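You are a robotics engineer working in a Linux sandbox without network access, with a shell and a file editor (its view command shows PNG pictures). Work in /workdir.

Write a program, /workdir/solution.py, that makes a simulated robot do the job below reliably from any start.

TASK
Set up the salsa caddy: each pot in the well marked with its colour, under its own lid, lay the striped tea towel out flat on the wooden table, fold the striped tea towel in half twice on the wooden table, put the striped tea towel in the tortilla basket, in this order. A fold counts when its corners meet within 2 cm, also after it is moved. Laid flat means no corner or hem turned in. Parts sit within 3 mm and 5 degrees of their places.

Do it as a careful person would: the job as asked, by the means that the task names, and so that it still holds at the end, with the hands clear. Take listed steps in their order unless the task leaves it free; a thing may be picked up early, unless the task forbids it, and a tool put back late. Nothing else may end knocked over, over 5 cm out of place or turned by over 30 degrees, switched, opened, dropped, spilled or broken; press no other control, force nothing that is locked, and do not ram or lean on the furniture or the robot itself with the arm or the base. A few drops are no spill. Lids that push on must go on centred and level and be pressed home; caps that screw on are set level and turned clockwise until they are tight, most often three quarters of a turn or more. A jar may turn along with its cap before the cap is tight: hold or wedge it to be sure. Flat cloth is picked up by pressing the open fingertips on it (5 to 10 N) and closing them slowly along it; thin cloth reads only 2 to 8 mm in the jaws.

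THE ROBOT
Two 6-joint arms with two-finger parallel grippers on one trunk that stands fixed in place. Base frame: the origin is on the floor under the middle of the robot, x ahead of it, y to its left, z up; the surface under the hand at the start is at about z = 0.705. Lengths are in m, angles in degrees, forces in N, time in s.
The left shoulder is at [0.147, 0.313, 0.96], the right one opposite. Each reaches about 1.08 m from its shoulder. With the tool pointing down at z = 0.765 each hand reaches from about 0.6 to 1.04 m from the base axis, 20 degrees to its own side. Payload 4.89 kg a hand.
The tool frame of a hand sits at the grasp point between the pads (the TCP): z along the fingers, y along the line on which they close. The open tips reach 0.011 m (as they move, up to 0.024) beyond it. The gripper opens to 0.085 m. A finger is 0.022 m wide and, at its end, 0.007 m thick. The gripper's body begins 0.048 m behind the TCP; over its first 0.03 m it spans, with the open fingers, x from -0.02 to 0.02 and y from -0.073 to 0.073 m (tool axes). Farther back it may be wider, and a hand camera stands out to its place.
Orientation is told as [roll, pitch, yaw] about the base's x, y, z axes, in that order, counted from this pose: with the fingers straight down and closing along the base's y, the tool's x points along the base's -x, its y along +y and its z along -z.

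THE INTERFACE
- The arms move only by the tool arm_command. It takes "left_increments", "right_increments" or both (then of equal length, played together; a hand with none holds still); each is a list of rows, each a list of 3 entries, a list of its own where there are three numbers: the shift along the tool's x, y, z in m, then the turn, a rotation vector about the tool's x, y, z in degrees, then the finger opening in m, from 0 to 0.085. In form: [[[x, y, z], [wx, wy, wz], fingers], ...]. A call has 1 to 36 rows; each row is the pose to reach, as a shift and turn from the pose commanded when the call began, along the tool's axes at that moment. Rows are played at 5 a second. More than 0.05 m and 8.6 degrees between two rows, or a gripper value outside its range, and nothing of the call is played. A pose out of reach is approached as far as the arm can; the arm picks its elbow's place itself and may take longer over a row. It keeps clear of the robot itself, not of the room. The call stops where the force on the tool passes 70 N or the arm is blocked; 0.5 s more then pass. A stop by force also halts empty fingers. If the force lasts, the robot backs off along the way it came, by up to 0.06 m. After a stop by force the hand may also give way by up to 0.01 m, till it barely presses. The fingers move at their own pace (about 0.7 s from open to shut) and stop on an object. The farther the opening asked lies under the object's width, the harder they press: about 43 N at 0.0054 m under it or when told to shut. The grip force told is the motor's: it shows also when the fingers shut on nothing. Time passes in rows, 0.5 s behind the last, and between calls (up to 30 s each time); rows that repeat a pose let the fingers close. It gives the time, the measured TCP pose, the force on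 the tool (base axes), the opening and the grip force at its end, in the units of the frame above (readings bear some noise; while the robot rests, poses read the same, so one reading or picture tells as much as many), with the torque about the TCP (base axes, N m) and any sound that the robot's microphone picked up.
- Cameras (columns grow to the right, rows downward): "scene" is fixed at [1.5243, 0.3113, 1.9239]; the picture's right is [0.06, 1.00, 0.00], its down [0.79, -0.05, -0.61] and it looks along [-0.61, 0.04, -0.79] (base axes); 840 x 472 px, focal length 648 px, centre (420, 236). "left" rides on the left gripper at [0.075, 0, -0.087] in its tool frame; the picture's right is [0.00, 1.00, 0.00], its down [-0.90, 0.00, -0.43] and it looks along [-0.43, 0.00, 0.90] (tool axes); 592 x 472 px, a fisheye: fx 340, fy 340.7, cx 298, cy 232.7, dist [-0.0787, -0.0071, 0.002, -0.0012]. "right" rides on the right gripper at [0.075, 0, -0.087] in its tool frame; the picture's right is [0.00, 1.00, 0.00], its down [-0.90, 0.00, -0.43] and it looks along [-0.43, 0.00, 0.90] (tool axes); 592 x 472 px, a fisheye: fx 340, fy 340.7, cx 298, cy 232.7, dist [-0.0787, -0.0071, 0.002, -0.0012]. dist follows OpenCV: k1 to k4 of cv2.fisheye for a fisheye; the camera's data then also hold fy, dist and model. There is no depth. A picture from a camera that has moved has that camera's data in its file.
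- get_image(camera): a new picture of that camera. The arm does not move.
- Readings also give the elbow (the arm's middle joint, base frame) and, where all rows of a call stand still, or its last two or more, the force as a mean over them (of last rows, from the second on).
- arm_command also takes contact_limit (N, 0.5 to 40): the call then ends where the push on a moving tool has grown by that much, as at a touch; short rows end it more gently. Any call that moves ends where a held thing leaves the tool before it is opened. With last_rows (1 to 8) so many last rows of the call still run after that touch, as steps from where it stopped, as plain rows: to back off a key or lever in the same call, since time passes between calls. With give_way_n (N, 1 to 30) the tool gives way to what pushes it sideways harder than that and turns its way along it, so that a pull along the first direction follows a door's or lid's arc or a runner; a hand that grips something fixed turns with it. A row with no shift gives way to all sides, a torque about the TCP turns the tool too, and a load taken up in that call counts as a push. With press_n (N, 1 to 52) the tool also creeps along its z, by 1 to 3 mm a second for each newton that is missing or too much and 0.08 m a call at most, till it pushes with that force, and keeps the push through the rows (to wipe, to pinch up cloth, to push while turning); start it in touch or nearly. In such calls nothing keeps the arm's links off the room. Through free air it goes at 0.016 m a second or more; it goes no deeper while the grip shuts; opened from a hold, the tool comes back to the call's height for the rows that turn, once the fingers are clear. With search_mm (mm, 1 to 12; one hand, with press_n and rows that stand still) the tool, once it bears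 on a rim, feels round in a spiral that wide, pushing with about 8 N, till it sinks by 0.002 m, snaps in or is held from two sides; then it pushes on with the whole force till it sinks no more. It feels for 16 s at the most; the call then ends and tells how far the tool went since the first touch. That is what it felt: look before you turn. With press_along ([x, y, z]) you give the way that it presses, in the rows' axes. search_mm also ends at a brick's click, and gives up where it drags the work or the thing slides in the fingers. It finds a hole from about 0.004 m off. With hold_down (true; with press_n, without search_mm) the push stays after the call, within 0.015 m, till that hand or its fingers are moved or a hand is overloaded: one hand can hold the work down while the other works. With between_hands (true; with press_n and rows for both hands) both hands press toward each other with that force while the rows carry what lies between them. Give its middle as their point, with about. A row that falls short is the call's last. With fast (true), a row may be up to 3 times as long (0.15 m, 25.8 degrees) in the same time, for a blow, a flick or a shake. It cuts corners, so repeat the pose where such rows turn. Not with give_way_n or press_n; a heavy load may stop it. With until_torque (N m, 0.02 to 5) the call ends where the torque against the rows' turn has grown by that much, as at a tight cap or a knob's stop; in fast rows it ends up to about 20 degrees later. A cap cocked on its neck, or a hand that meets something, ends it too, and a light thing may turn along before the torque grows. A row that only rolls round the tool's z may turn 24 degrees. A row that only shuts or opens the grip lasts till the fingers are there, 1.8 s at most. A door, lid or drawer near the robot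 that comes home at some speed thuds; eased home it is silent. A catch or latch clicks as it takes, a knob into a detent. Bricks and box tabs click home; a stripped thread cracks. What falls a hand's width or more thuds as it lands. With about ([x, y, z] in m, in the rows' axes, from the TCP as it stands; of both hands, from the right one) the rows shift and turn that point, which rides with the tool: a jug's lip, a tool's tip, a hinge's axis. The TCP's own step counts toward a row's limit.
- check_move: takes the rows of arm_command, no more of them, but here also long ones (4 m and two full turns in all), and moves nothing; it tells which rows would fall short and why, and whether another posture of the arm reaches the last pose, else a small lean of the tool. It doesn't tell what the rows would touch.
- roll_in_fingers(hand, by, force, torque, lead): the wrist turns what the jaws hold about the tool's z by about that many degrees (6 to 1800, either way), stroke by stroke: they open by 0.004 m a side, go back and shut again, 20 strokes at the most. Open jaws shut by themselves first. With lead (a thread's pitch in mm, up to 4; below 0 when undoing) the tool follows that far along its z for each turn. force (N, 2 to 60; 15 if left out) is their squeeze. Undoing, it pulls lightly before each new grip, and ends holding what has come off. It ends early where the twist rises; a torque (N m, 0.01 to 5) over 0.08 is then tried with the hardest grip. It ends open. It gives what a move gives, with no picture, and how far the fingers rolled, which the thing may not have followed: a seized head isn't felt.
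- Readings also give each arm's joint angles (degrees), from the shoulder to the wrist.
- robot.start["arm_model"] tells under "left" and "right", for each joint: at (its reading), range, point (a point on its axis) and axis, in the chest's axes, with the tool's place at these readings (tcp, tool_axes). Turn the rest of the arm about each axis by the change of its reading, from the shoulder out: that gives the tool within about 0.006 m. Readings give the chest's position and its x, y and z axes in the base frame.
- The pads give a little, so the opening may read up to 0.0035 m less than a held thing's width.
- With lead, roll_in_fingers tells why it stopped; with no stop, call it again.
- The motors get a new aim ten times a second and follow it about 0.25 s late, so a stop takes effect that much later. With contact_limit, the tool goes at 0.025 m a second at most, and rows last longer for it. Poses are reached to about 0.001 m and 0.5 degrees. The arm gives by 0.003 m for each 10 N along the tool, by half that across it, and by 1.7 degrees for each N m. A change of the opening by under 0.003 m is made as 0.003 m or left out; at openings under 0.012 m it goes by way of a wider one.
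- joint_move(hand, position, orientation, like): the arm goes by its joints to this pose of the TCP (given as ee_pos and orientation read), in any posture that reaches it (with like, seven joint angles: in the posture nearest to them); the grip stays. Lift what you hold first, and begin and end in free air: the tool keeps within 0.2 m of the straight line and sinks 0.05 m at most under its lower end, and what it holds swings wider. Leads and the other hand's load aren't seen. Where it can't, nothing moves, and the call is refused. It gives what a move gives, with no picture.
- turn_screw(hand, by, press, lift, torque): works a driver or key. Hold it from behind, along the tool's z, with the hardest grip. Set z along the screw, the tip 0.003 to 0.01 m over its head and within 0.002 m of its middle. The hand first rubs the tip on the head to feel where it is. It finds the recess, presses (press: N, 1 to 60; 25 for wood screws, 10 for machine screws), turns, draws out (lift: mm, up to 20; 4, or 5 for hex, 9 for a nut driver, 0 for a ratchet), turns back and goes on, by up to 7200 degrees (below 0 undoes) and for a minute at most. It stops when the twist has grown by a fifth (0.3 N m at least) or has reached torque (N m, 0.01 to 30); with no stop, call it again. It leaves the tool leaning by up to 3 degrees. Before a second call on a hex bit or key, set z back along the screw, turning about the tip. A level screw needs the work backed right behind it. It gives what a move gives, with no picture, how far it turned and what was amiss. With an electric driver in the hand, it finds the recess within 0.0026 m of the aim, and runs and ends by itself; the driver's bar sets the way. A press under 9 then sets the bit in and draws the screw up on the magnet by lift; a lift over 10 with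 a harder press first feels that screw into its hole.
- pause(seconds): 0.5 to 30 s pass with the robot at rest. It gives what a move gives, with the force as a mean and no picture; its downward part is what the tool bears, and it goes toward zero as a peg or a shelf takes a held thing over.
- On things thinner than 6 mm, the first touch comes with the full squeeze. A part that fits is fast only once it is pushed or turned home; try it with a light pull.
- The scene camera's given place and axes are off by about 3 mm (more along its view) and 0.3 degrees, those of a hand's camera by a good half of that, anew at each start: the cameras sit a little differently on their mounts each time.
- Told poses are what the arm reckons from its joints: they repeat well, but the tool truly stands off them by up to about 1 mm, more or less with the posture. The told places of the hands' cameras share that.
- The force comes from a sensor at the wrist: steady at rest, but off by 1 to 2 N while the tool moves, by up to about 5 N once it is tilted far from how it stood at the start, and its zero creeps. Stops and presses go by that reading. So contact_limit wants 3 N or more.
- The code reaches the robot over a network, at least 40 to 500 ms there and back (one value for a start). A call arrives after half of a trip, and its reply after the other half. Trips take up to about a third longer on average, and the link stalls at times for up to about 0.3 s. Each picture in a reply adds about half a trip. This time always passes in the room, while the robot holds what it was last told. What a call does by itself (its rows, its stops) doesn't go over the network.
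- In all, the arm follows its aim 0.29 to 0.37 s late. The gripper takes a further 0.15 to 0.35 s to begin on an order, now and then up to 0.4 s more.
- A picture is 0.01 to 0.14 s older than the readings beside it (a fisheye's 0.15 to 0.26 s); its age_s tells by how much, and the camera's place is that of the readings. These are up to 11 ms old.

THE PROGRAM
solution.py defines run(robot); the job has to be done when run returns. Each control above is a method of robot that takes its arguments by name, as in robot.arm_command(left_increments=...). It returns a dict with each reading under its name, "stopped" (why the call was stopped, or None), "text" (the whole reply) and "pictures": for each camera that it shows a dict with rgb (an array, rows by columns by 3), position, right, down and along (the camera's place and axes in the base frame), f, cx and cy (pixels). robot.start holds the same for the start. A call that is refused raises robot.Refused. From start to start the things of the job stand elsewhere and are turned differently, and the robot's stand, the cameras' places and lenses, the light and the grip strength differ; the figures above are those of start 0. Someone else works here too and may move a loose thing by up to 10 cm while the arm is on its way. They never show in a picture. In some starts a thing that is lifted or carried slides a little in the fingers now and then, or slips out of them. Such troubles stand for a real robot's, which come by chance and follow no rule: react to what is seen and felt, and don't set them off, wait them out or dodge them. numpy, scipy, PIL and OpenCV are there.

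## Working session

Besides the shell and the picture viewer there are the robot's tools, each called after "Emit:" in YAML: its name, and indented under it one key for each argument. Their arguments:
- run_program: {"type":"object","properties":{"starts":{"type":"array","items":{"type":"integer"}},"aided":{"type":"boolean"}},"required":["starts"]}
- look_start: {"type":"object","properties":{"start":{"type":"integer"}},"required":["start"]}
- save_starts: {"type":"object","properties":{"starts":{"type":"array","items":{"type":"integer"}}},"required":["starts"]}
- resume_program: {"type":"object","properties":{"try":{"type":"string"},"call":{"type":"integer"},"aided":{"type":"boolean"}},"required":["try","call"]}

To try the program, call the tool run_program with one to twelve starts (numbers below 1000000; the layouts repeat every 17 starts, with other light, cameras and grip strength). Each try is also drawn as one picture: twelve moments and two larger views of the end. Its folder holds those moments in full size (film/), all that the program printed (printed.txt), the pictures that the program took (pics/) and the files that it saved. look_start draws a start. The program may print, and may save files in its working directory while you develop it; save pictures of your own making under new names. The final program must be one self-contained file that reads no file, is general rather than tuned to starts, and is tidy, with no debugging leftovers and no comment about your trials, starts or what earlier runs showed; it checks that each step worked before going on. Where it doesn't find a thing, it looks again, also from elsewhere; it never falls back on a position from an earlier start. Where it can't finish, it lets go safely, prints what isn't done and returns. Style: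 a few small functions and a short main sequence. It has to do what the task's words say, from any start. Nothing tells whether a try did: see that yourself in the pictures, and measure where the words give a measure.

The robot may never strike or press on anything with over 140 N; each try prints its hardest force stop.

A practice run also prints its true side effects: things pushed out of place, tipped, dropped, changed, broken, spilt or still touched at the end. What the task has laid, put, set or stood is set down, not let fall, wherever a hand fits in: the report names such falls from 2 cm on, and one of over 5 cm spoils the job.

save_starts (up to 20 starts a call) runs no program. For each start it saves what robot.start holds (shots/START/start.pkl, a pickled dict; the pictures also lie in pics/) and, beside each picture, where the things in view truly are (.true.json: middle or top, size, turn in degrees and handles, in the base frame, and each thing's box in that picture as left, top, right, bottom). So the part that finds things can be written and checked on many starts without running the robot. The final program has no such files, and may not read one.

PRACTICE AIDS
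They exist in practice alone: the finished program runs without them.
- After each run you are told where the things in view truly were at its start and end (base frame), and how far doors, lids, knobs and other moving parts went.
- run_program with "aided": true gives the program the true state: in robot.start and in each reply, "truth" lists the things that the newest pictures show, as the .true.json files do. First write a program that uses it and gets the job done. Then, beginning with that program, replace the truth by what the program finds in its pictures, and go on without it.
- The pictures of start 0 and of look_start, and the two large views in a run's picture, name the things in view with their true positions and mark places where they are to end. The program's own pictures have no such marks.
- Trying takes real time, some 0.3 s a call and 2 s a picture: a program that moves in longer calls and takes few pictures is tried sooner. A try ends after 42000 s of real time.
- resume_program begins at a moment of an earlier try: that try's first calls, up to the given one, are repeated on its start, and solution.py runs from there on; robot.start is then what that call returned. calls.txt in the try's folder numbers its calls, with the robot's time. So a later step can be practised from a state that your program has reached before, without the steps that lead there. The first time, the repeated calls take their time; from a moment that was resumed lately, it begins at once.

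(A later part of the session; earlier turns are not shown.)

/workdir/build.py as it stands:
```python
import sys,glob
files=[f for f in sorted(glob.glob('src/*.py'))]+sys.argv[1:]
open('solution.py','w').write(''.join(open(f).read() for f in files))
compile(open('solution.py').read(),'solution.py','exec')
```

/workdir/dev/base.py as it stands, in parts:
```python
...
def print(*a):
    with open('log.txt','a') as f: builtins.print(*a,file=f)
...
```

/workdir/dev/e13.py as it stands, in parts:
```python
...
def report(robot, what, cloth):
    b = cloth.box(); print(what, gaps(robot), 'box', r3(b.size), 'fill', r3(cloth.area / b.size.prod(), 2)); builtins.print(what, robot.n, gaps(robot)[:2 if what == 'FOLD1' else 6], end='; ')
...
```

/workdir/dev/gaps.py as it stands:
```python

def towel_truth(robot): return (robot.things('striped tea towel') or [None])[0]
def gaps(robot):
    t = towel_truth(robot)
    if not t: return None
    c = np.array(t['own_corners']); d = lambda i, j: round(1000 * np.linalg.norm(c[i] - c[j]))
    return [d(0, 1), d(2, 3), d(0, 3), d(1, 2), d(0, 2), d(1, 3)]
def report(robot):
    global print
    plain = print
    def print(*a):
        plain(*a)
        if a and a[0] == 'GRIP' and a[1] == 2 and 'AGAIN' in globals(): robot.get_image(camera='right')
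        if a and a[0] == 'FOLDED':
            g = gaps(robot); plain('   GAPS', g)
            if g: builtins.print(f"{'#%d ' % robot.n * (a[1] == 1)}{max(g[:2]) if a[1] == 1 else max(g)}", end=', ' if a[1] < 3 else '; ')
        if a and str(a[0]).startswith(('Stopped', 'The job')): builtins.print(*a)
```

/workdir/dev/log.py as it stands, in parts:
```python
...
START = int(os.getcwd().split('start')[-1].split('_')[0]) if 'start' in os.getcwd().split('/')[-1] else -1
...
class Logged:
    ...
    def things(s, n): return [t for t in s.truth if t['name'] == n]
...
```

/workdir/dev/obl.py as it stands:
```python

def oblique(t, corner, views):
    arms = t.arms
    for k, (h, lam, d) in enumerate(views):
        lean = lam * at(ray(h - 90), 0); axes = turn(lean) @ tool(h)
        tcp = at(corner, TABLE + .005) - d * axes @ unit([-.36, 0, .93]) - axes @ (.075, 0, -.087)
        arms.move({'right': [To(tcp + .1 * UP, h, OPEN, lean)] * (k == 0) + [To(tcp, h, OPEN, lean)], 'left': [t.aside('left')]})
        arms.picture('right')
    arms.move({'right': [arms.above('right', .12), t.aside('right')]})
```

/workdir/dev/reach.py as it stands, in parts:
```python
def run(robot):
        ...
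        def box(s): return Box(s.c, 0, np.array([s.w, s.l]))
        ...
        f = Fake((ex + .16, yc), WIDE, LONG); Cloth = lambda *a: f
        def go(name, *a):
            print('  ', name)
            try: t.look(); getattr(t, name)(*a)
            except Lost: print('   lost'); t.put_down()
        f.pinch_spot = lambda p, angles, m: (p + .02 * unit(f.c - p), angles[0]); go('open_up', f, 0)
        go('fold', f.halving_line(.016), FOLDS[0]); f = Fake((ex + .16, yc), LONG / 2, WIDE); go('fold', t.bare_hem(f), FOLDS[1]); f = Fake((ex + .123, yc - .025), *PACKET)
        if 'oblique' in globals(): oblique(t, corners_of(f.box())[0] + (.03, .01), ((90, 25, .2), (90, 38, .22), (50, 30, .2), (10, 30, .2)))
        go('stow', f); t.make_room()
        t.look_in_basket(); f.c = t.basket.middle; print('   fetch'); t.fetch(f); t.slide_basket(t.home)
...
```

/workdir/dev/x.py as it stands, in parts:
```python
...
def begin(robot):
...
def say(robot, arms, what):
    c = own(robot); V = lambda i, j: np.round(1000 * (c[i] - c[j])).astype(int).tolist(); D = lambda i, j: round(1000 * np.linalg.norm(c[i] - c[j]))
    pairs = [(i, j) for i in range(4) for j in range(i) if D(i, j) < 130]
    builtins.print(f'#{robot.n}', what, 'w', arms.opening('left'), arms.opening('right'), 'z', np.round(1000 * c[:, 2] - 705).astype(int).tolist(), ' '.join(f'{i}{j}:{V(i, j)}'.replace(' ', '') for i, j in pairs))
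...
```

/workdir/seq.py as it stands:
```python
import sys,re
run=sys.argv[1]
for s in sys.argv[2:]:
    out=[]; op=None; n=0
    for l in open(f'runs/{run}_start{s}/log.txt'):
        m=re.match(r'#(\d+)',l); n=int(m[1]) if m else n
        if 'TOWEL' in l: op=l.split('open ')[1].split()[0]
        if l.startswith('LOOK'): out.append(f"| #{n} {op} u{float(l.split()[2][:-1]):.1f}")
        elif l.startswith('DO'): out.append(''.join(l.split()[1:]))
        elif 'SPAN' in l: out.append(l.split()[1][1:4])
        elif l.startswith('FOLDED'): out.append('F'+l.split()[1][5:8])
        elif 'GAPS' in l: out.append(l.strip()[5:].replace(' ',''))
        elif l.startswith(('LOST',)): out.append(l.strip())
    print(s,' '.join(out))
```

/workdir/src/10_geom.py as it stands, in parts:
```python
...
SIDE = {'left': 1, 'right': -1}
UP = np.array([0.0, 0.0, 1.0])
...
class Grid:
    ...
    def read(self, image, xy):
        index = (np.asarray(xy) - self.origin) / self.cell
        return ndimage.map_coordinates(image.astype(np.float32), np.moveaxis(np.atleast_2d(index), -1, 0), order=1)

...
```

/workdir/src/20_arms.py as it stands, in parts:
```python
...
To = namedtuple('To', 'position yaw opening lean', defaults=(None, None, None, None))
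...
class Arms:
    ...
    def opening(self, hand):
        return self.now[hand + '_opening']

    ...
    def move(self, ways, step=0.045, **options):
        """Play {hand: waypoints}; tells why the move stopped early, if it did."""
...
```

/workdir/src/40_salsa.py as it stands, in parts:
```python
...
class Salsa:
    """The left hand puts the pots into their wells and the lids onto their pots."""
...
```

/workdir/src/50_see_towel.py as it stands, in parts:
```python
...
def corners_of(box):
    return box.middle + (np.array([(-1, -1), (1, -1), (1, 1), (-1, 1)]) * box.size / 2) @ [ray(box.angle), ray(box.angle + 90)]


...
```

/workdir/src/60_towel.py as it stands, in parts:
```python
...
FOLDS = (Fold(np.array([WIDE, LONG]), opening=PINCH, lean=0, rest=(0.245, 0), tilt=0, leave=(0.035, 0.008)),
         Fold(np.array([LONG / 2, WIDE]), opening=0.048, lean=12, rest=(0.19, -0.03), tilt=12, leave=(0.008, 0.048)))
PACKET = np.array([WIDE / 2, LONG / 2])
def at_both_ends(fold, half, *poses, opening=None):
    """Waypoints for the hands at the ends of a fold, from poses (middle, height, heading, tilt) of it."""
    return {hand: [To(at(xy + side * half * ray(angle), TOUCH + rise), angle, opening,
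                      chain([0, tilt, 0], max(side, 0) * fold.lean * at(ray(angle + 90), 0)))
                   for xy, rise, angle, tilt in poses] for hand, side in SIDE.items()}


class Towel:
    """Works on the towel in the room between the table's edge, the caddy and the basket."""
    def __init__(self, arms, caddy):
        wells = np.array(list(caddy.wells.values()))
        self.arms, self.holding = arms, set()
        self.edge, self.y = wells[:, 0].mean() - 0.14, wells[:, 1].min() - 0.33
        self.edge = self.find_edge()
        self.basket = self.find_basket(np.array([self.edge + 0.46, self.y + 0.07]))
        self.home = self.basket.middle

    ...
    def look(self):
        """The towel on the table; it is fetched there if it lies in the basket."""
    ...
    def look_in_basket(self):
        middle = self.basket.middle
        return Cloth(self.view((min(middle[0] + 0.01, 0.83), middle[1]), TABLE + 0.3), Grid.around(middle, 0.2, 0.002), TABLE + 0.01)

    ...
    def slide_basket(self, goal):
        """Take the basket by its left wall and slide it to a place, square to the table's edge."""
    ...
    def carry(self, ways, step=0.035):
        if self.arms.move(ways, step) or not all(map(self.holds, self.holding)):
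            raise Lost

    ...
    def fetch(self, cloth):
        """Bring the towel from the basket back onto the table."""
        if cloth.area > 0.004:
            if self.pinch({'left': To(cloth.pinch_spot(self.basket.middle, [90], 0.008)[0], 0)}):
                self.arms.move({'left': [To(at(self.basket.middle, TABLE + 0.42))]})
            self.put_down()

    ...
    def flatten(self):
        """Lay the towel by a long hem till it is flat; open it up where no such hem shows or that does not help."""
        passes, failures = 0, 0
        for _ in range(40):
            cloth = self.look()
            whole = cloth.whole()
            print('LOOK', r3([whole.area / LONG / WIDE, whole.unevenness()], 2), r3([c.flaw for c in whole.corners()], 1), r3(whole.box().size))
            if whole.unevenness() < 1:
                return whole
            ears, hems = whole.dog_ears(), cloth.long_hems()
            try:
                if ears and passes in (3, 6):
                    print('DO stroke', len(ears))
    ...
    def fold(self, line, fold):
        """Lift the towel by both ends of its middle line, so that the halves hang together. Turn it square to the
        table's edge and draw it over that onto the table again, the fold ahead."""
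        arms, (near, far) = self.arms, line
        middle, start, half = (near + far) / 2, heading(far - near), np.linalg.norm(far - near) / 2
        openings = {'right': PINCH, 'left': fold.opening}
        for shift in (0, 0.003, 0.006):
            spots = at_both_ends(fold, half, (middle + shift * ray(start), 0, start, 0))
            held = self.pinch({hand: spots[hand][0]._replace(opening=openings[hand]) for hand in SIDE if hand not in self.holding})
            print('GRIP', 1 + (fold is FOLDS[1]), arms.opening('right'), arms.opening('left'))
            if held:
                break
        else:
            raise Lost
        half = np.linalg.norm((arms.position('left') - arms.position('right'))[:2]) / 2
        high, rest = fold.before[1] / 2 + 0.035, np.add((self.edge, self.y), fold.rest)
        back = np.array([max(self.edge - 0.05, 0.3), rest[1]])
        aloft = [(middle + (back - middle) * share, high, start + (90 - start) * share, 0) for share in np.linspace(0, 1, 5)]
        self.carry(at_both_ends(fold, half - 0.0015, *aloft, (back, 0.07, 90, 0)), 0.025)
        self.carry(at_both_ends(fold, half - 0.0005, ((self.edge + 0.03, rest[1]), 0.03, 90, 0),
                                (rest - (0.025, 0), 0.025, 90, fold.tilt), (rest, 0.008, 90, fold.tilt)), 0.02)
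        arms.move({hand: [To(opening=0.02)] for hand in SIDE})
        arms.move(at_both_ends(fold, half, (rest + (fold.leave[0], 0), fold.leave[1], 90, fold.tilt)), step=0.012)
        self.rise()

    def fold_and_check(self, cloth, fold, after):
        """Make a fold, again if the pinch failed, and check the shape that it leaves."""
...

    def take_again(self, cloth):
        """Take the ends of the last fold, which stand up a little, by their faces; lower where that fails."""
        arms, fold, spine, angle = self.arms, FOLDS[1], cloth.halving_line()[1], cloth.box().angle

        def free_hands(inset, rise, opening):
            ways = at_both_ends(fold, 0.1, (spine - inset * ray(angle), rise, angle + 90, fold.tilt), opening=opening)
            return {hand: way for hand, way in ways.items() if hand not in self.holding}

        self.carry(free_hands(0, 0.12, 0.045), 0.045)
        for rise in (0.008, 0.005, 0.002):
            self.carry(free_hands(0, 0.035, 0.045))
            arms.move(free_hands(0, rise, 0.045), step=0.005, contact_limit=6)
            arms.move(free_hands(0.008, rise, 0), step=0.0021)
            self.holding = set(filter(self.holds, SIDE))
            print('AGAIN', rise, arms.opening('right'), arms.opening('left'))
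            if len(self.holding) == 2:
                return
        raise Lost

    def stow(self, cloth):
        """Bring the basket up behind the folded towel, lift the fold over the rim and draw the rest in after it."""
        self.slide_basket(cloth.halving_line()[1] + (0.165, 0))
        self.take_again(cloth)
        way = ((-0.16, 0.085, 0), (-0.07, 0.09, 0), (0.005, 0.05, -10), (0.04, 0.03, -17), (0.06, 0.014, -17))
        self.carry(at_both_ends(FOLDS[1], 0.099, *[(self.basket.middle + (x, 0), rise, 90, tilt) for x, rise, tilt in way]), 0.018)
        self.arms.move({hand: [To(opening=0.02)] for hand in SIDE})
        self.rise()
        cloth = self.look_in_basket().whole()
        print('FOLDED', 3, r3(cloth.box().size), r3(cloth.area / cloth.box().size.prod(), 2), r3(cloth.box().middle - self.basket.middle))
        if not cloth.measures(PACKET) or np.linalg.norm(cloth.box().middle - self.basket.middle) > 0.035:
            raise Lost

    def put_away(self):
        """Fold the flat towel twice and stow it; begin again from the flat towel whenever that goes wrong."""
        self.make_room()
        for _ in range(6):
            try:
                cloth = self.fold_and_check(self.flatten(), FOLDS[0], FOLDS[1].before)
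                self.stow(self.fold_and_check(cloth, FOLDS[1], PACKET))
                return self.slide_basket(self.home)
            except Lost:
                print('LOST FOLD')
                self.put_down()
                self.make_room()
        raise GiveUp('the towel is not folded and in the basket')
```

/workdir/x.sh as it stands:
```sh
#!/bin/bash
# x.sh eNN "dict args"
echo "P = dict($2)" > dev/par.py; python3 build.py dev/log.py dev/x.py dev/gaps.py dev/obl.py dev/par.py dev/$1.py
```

Emit:
resume_program:
  try: "074_start39"
  call: 100
  aided: true

```text
start 39: the program ran to its end; ended at 266 s after 36 calls; force stops 0; side effects: taco towel is still touched; picture: runs/078_start39/film.png
truly, at the start (base frame, m): salsa pot middle [0.668, 0.537, 0.738], turned 88.0 degrees; salsa lid middle [0.574, 0.394, 0.726], turned -50.0 degrees; salsa pot middle [0.686, 0.415, 0.738], turned -78.0 degrees; salsa lid middle [0.568, 0.658, 0.726], turned 167.0 degrees; salsa pot middle [0.668, 0.665, 0.736], turned 127.0 degrees; salsa lid middle [0.57, 0.539, 0.728], turned -133.0 degrees; striped tea towel middle [0.519, 0.18, 0.73], its own corners [[0.504, 0.141, 0.706], [0.494, 0.3, 0.706], [0.535, 0.242, 0.706], [0.531, 0.019, 0.706]], 22% lying open; wooden table top [0.686, -0.136, 0.705], turned 0.0 degrees; tortilla basket top [0.79, 0.19, 0.709], turned -87.0 degrees; salsa caddy middle [0.467, 0.52, 0.717], turned -90.0 degrees; salsa pot board middle [0.635, 0.531, 0.709], turned -87.0 degrees; coffee mill crank middle [0.69, -0.337, 0.903], turned to 0.0 degrees (shut 0.0, open 360.0); tortilla basket middle [0.79, 0.19, 0.725], turned -87.0 degrees
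truly, at the end (base frame, m): salsa pot middle [0.668, 0.537, 0.738], turned 88.0 degrees; salsa lid middle [0.574, 0.394, 0.726], turned -50.0 degrees; salsa pot middle [0.686, 0.415, 0.738], turned -78.0 degrees; salsa lid middle [0.568, 0.658, 0.726], turned 167.0 degrees; salsa pot middle [0.668, 0.665, 0.736], turned 127.0 degrees; salsa lid middle [0.57, 0.539, 0.728], turned -133.0 degrees; striped tea towel middle [0.518, 0.177, 0.714], its own corners [[0.441, 0.068, 0.71], [0.438, 0.072, 0.706], [0.519, 0.055, 0.706], [0.552, 0.073, 0.71]], 27% lying open; tortilla basket top [0.824, 0.185, 0.709], turned -90.0 degrees; salsa caddy middle [0.467, 0.52, 0.717], turned -90.0 degrees; salsa pot board middle [0.635, 0.531, 0.709], turned -87.0 degrees; tortilla basket middle [0.824, 0.185, 0.725], turned -90.0 degrees; coffee pad middle [0.8, -0.175, 0.723], turned 0.0 degrees; coffee pad middle [0.8, -0.175, 0.711], turned 0.0 degrees; coffee mill drawer middle [0.668, -0.27, 0.737], slid to 0.0 (shut 0.0, open 0.075); teal gym shorts middle [0.47, -0.283, 0.74], its own corners (two of the hem, then the upper outer ends) [[0.519, -0.294, 0.706], [0.514, -0.177, 0.706], [0.403, -0.164, 0.71], [0.38, -0.312, 0.707]], the middle of its top edge [0.449, -0.206, 0.706], 18% lying open; coffee mill middle [0.69, -0.27, 0.788], turned -90.0 degrees
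truly, parts that move: coffee mill crank turns from 0 (shut) to 360 (open) degrees: 0 at the start, 0 to 0 on the way, 0 at the end; coffee mill drawer slides from 0 (shut) to 75 (open) mm: 0 at the start, 0 to 0 on the way, 0 at the end
#3 (0.012, -0.002, 0.005, 0.045) F-0.7,-0.4 w 0.0032 0.0019 z [3, 1, 8, 4] 10:[0,3,-2] 20:[-4,0,5] 21:[-4,-3,7] 30:[-1,-4,1] 31:[-1,-7,3] 32:[3,-4,-4]
#6    released top 0.728 w 0.0205 0.0198 z [3, 1, 8, 4] 10:[0,3,-2] 20:[-4,1,5] 21:[-4,-2,7] 30:[-1,-4,1] 31:[-1,-7,3] 32:[3,-5,-4]
#9 (0.017, 0.003, 0.005, 0.045) F1.1,-0.3 w 0.0045 0.0045 z [3, 1, 6, 4] 10:[0,3,-2] 20:[6,-4,3] 21:[6,-7,5] 30:[4,-5,1] 31:[4,-8,3] 32:[-2,-1,-2]
#12    released top 0.73 w 0.0198 0.0205 z [4, 1, 7, 5] 10:[-1,3,-3] 20:[5,-2,3] 21:[6,-5,6] 30:[4,-5,1] 31:[5,-8,4] 32:[-1,-3,-2]
#15 (0.007, -0.007, 0.005, 0.045) F0.7,1.2 w 0.0019 0.0029 z [4, 1, 8, 4] 10:[0,3,-3] 20:[10,-1,4] 21:[10,-4,7] 30:[12,-4,0] 31:[12,-7,3] 32:[2,-3,-4]
#18    released top 0.729 w 0.0198 0.0195 z [5, 1, 8, 4] 10:[0,3,-4] 20:[15,-1,3] 21:[15,-4,7] 30:[17,-5,-1] 31:[17,-8,3] 32:[2,-4,-4]
#21 (0.008, 0, 0.008, 0.045) F-0.7,-0.1 w 0.0064 0.0029 z [4, 1, 7, 4] 10:[-1,3,-3] 20:[22,-5,3] 21:[23,-8,6] 30:[26,-7,0] 31:[27,-10,3] 32:[4,-2,-3]
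#24    released top 0.734 w 0.0198 0.0198 z [5, 1, 4, 2] 10:[-2,4,-4] 20:[29,-10,-1] 21:[31,-14,3] 30:[51,-14,-3] 31:[53,-18,1] 32:[22,-4,-2]
#27 (0.012, -0.002, 0.003, 0.045) F2.6,1.6 w 0.0019 0.0045 z [5, 1, 5, 3] 10:[-2,4,-4] 20:[44,-10,0] 21:[46,-14,4] 30:[56,-8,-2] 31:[58,-12,2] 32:[12,2,-2]
#30    released top 0.747 w 0.0198 0.0198 z [5, 1, 1, 4] 10:[-4,4,-4] 20:[49,-14,-4] 21:[53,-18,0] 30:[90,-1,-1] 31:[94,-5,3] 32:[41,13,3]
#33 (0.017, 0.003, 0.003, 0.045) F1.9,2.5 w 0.0029 0.0038 z [5, 1, 1, 1] 10:[-3,3,-4] 20:[62,-17,-4] 21:[65,-20,0] 30:[90,1,-4] 31:[93,-2,0] 32:[28,18,0]
#36    released top 0.765 w 0.0195 0.0195 z [5, 1, 1, 5] 10:[-3,4,-4] 20:[78,-13,-4] 21:[81,-17,0] 30:[111,5,0] 31:[114,1,4] 32:[33,18,4]
```

```bash
cd /workdir; python3 seq.py 075 74 77 79 82 84 | cut -c1-1500
```

```text
74 | #19 0.2 u22.6 open LOST | #42 0.23 u22.9 open .43 | #67 0.59 u17.4 hem1.0 .28 | #81 0.94 u3.2 hem1.0 .33 | #95 0.97 u1.0 F [4,2,318,316,319,315] F [27,24,7,10,30,24] LOST FOLD | #178 0.18 u23.3 open .27 .44 | #221 0.56 u12.9 hem1.0 .32 | #235 0.9 u3.0 hem-1.0 .31 | #249 0.91 u5.1 hem1.0 .34 | #263 0.92 u2.5 hem1.0 .34 | #277 0.93 u2.8 hem1.0 .34 | #291 0.93 u2.6 hem-1.0 .31 | #305 0.91 u5.2 hem1.0 .34 | #319 0.93 u3.0 hem1.0 .34 | #333 0.92 u2.8 open .42 | #358 0.44 u15.7 open .44 | #383 0.57 u23.1 hem1.0 .33 | #397 0.97 u0.8 F [17,24,318,316,333,301] LOST FOLD | #416 0.52 u13.4 open
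77 | #19 0.24 u20.9 open .29 .38 | #62 0.51 u14.1 hem1.0 .35 | #76 0.77 u9.6 hem1.0 .29 | #90 0.91 u2.5 hem-1.0 .31 | #104 0.88 u5.0 hem1.0 .31 | #118 0.9 u5.3 hem-1.0 .31 | #132 0.9 u2.6 hem-1.0 .31 | #146 0.9 u4.1 hem1.0 .31 | #160 0.9 u4.9 hem-1.0 LOST | #172 0.38 u17.4 hem1.0 .29 | #186 0.44 u15.8 open .43 | #211 0.57 u12.4 open .38 .35 | #249 0.47 u15.4 hem1.0 .35 | #263 0.92 u2.6 hem1.0 .34 | #277 0.99 u0.6 F [31,6,312,300,318,294] LOST IN FOLD F [11,45,12,28,37,22] LOST FOLD | #326 0.17 u23.5 open LOST | #349 0.16 u23.9 open .20 .44
79 | #11 0.22 u22.2 open .36 .44 | #49 0.59 u13.9 hem1.0 .34 | #63 0.96 u1.5 hem1.0 .33 | #77 0.99 u0.7 F [1,2,315,315,314,316] LOST IN FOLD F [11,17,16,28,31,13] LOST FOLD | #125 0.15 u24.5 open .23 .42 | #168 0.37 u19.8 open .41 | #193 0.59 u11.7 hem1.0 .34 | #207 0.94 u2.6 hem1.0 .33 | #221 0.95 u1.8 hem1.0 .33 | #235 0.98 u2.0 stroke1 | #240 0.98 u2.1 hem-1.0 .34 | #254 0.98 u2.0 hem-1.0 .34 | #268 0.98 u1.9 stroke1 | #273 0.98 u2.0 hem-1.0 .32 | #287 0.96 u2.0 open .44 | #312 0.57 u12.4 hem1.0 .28 | #326 0.86 u3.9 hem-1.0 .29 | #340 0.84 u5.1 hem-1.0 .29 | #354 0.82 u4.8 hem-1.0 .29 | #368 0.83 u4.7 hem-1.0 .31 | #382 0.92 u2.0 hem-1.0 .32 | #396 0.96 u2.2 stroke1 | #401 0.96 u2.3 hem-1.0 .34 | #415 0.98 u1.9 open
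82 | #19 0.22 u22.0 open .40 | #44 0.66 u9.8 hem1.0 .34 | #58 0.99 u0.8 F [3,5,315,318,319,314] F [3,7,20,21,19,21] F [4,6,17,19,19,16] | #129 0.19 u22.8 open .25 .44 | #172 0.52 u17.0 hem1.0 .25 | #186 0.81 u6.6 hem-1.0 .25 | #200 0.74 u6.9 hem1.0 .25 | #214 0.8 u6.7 hem-1.0 .25 | #228 0.71 u7.9 hem-1.0 .25 | #242 0.74 u8.7 hem1.0 .23 | #256 0.74 u8.3 hem-1.0 .25 | #270 0.69 u9.9 hem1.0 .20 | #284 0.71 u11.2 open .34 .41 | #322 0.51 u13.6 hem1.0 .28 | #336 0.8 u7.8 hem1.0 .30 | #350 0.87 u3.1 hem-1.0 .31 | #364 0.87 u3.5 hem1.0 .31 | #378 0.93 u2.5 hem1.0 .31 | #392 0.88 u5.3 hem1.0 .26 | #406 0.87 u4.8 hem-1.0 .34 | #420 0.95 u2.2 hem1.0 .33 | #434 0.97 u1.6 open .43
84 | #11 0.21 u22.9 open .28 .44 | #54 0.58 u12.1 hem1.0 .34 | #68 0.97 u1.3 hem1.0 .34 | #82 1.0 u1.1 hem1.0 .34 | #96 0.99 u1.3 stroke1 | #101 0.99 u1.2 hem1.0 .34 | #115 0.99 u1.6 hem-1.0 .34 | #129 0.98 u1.1 stroke1 | #134 0.98 u0.7 F [5,5,313,314,318,309] F [5,5,10,11,10,13] F [5,4,15,15,14,16] | #213 0.27 u21.3 open .30 .44 | #256 0.46 u15.4 hem1.0 .23 | #270 0.75 u10.4 hem-1.0 .26 | #284 0.77 u7.2 hem-1.0 .26 | #298 0.79 u7.1 hem-1.0 LOST | #310 0.33 u18.5 open .34 .37 | #353 0.62 u11.2 hem1.0 .31 | #367 0.92 u5.4 hem-1.0 .34 | #381 0.97 u3.3 hem-1.0 .34 | #395 0.97 u1.8 stroke1 | #400 0.97 u1.2 hem1.0 .32 | #414 0.97 u0.9 F [34,23,315,312,338,289] LOST FOLD | #433 0.52 u13.5 open
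```

```bash
cd /workdir && python3 - <<'E'
s=open('src/60_towel.py').read()
def sub(a,b):
    global s
    assert s.count(a)==1,(s.count(a),a); s=s.replace(a,b)
i=s.index("    def take_again"); j=s.index("        self.arms.move({hand: [To(opening=0.02)] for hand in SIDE})\n        self.rise()\n        cloth = self.look_in")
s=s[:i]+'''    def take_again(self):
        """Take the ends of the last fold, which still stand up, by their faces. The fingers ahead do most of the closing."""
        arms, fold, (rest, half) = self.arms, FOLDS[1], self.crest

        def free_hands(ahead, rise, opening):
            ways = at_both_ends(fold, half, (rest + (ahead, 0), rise, 90, fold.tilt), opening=opening)
            return {hand: way for hand, way in ways.items() if hand not in self.holding}

        self.carry(free_hands(0.012, 0.12, 0.045), 0.045)
        for rise in (0.005, 0.002):
            self.carry(free_hands(0.012, 0.035, 0.045))
            arms.move(free_hands(0.012, rise, 0.045), step=0.005, contact_limit=6)
            arms.move(free_hands(-0.002, rise, 0), step=0.004)
            self.holding = set(filter(self.holds, SIDE))
            print('AGAIN', rise, arms.opening('right'), arms.opening('left'))
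            if len(self.holding) == 2:
                return
        raise Lost

    def stow(self):
        """Bring the basket up behind the folded towel, lift the fold over the rim and draw the rest in after it."""
        rest, half = self.crest
        self.slide_basket(rest + (0.173, 0))
        self.take_again()
        way = ((-0.16, 0.085, 0), (-0.07, 0.09, 0), (0.005, 0.05, -10), (0.04, 0.03, -17), (0.06, 0.014, -17))
        self.carry(at_both_ends(FOLDS[1], half - 0.001, *[((self.basket.middle[0] + x, rest[1]), rise, 90, tilt) for x, rise, tilt in way]), 0.018)
'''+s[j:]
sub("""fold.leave[1], 90, fold.tilt)), step=0.012)
        self.rise()
""","""fold.leave[1], 90, fold.tilt)), step=0.012)
        self.rise()
        self.crest = rest, half
""")
sub("self.arms, self.holding = arms, set()","self.arms, self.holding, self.crest = arms, set(), None")
sub("""                self.stow(self.fold_and_check(cloth, FOLDS[1], PACKET))
""","""                self.fold_and_check(cloth, FOLDS[1], PACKET)
                self.stow()
""")
sub("for _ in range(40):\n            cloth = self.look()","for _ in range(60):\n            cloth = self.look()")
open('src/60_towel.py','w').write(s)
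r=open('dev/reach.py').read().replace("go('stow', f)","go('stow')"); open('dev/reach.py','w').write(r)
E
cat > dev/full.py <<'E'

# dev wrapper: logs every call, reports truth at the checks; TOWEL_ONLY starts skip the pots; AGAIN repeats the towel
_run = run
def run(robot):
    robot = Logged(robot); report(robot)
    if TOWEL_ONLY(START): Salsa.set_up = Salsa.survey
    checked, stow = Towel.fold_and_check, Towel.stow
    def fold_and_check(self, cloth, fold, after):
        cloth = checked(self, cloth, fold, after)
        if OBLIQUE and fold is FOLDS[1]: print('OBLIQUE'); oblique(self, corners_of(cloth.box())[0] + (.03, .01), ((90, 25, .2), (45, 25, .2)))
        return cloth
    def stowed(self):
        stow(self)
        if OBLIQUE: print('OBLIQUE 3'); oblique(self, self.basket.middle - (.05, .1), ((90, 12, .22),))
    Towel.fold_and_check, Towel.stow = fold_and_check, stowed
    if AGAIN:
        once = Towel.put_away
        def put_away(self):
            while True:
                once(self); print('ACCEPTED'); builtins.print('ok', end=' ')
                if time.time() - robot.t0 > LIMIT - 1800: return
                self.fetch(self.look_in_basket())
        Towel.put_away = put_away
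    try: _run(robot)
    except TimeUp: builtins.print('TIME UP at', robot.n)
E
cat > dev/cfg.py <<'E'

LIMIT = 6000
TOWEL_ONLY = lambda s: True
AGAIN = OBLIQUE = True
E
python3 build.py dev/obl.py dev/reach.py && python3 mock.py 0 | grep -v "GRIP\|TOP\|BOTT\|SPAN\|TAIL\|AGAIN\|BASKET\|FOLDED" | tr '\n' ' '
cat > dev/e58.py <<'E'
def run(robot):
    robot, arms, t = begin(robot); report(robot)
    t.crest = np.array([.5502, .185]), .1043
    t.stow(); say(robot, arms, 'stowed')
    oblique(t, t.basket.middle - (.05, .1), ((90, 12, .22),))
    t.slide_basket(t.home - (.034, -.005)); say(robot, arms, f"home {robot.things('tortilla basket')[0]['top']}")
E
./x.sh e58 ""
```

```text
layout 0.486 0.169    open_up    fold    fold    stow    lost    fetch layout 0.486 0.12    open_up    fold    fold    stow    lost    fetch layout 0.436 0.22    open_up    fold    fold    stow    lost    fetch layout 0.386 0.27    open_up    fold    fold    stow    lost    fetch layout 0.336 0.12    open_up    fold    fold    stow    lost    fetch ok, t 1036 
```

Emit:
resume_program:
  try: "074_start39"
  call: 100
  aided: true

```text
start 39: the program ran to its end; ended at 266 s after 33 calls; force stops 0; side effects: none; picture: runs/079_start39/film.png
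truly, at the start (base frame, m): salsa pot middle [0.668, 0.537, 0.738], turned 88.0 degrees; salsa lid middle [0.574, 0.394, 0.726], turned -50.0 degrees; salsa pot middle [0.686, 0.415, 0.738], turned -78.0 degrees; salsa lid middle [0.568, 0.658, 0.726], turned 167.0 degrees; salsa pot middle [0.668, 0.665, 0.736], turned 127.0 degrees; salsa lid middle [0.57, 0.539, 0.728], turned -133.0 degrees; striped tea towel middle [0.519, 0.18, 0.73], its own corners [[0.504, 0.141, 0.706], [0.494, 0.3, 0.706], [0.535, 0.242, 0.706], [0.531, 0.019, 0.706]], 22% lying open; wooden table top [0.686, -0.136, 0.705], turned 0.0 degrees; tortilla basket top [0.79, 0.19, 0.709], turned -87.0 degrees; salsa caddy middle [0.467, 0.52, 0.717], turned -90.0 degrees; salsa pot board middle [0.635, 0.531, 0.709], turned -87.0 degrees; coffee mill crank middle [0.69, -0.337, 0.903], turned to 0.0 degrees (shut 0.0, open 360.0); tortilla basket middle [0.79, 0.19, 0.725], turned -87.0 degrees
truly, at the end (base frame, m): salsa pot middle [0.668, 0.537, 0.738], turned 88.0 degrees; salsa lid middle [0.574, 0.394, 0.726], turned -50.0 degrees; salsa pot middle [0.686, 0.415, 0.738], turned -78.0 degrees; salsa lid middle [0.568, 0.658, 0.726], turned 167.0 degrees; salsa pot middle [0.668, 0.665, 0.736], turned 127.0 degrees; salsa lid middle [0.57, 0.539, 0.728], turned -133.0 degrees; striped tea towel middle [0.796, 0.197, 0.713], its own corners [[0.722, 0.095, 0.712], [0.723, 0.098, 0.71], [0.72, 0.095, 0.716], [0.721, 0.092, 0.713]], 25% lying open; wooden table top [0.686, -0.136, 0.705], turned 0.0 degrees; tortilla basket top [0.79, 0.191, 0.709], turned -90.0 degrees; coffee mill crank middle [0.69, -0.337, 0.903], turned to 0.0 degrees (shut 0.0, open 360.0); tortilla basket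 middle [0.79, 0.191, 0.725], turned -90.0 degrees; teal gym shorts middle [0.47, -0.283, 0.74], its own corners (two of the hem, then the upper outer ends) [[0.519, -0.294, 0.706], [0.514, -0.177, 0.706], [0.403, -0.164, 0.71], [0.38, -0.312, 0.707]], the middle of its top edge [0.449, -0.206, 0.706], 18% lying open; coffee mill middle [0.69, -0.27, 0.788], turned -90.0 degrees; coffee mill drawer middle [0.668, -0.27, 0.737], slid to 0.0 (shut 0.0, open 0.075); mug middle [0.644, -0.431, 0.751], turned 150.0 degrees
truly, parts that move: coffee mill crank turns from 0 (shut) to 360 (open) degrees: 0 at the start, 0 to 0 on the way, 0 at the end; coffee mill drawer slides from 0 (shut) to 75 (open) mm: 0 at the start, 0 to 0 on the way, 0 at the end
7; #22 stowed w 0.0848 0.0851 z [7, 5, 11, 8] 10:[0,3,-2] 20:[-2,0,4] 21:[-2,-3,6] 30:[-2,-3,1] 31:[-2,-6,3] 32:[0,-3,-3]
#33 home [0.79, 0.191, 0.709] w 0.0848 0.0851 z [7, 5, 11, 8] 10:[1,3,-2] 20:[-2,0,4] 21:[-3,-3,6] 30:[-1,-3,1] 31:[-2,-6,3] 32:[1,-3,-3]
```

```bash
cd /workdir; python3 build.py dev/log.py dev/cfg.py dev/gaps.py dev/obl.py dev/full.py && timeout 100 python3 mock.py 0 | tail -3
```

```text
Stopped because the tortilla basket cannot be moved. Not done: lay out, fold and stow the tea towel.
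ok, t 50
```

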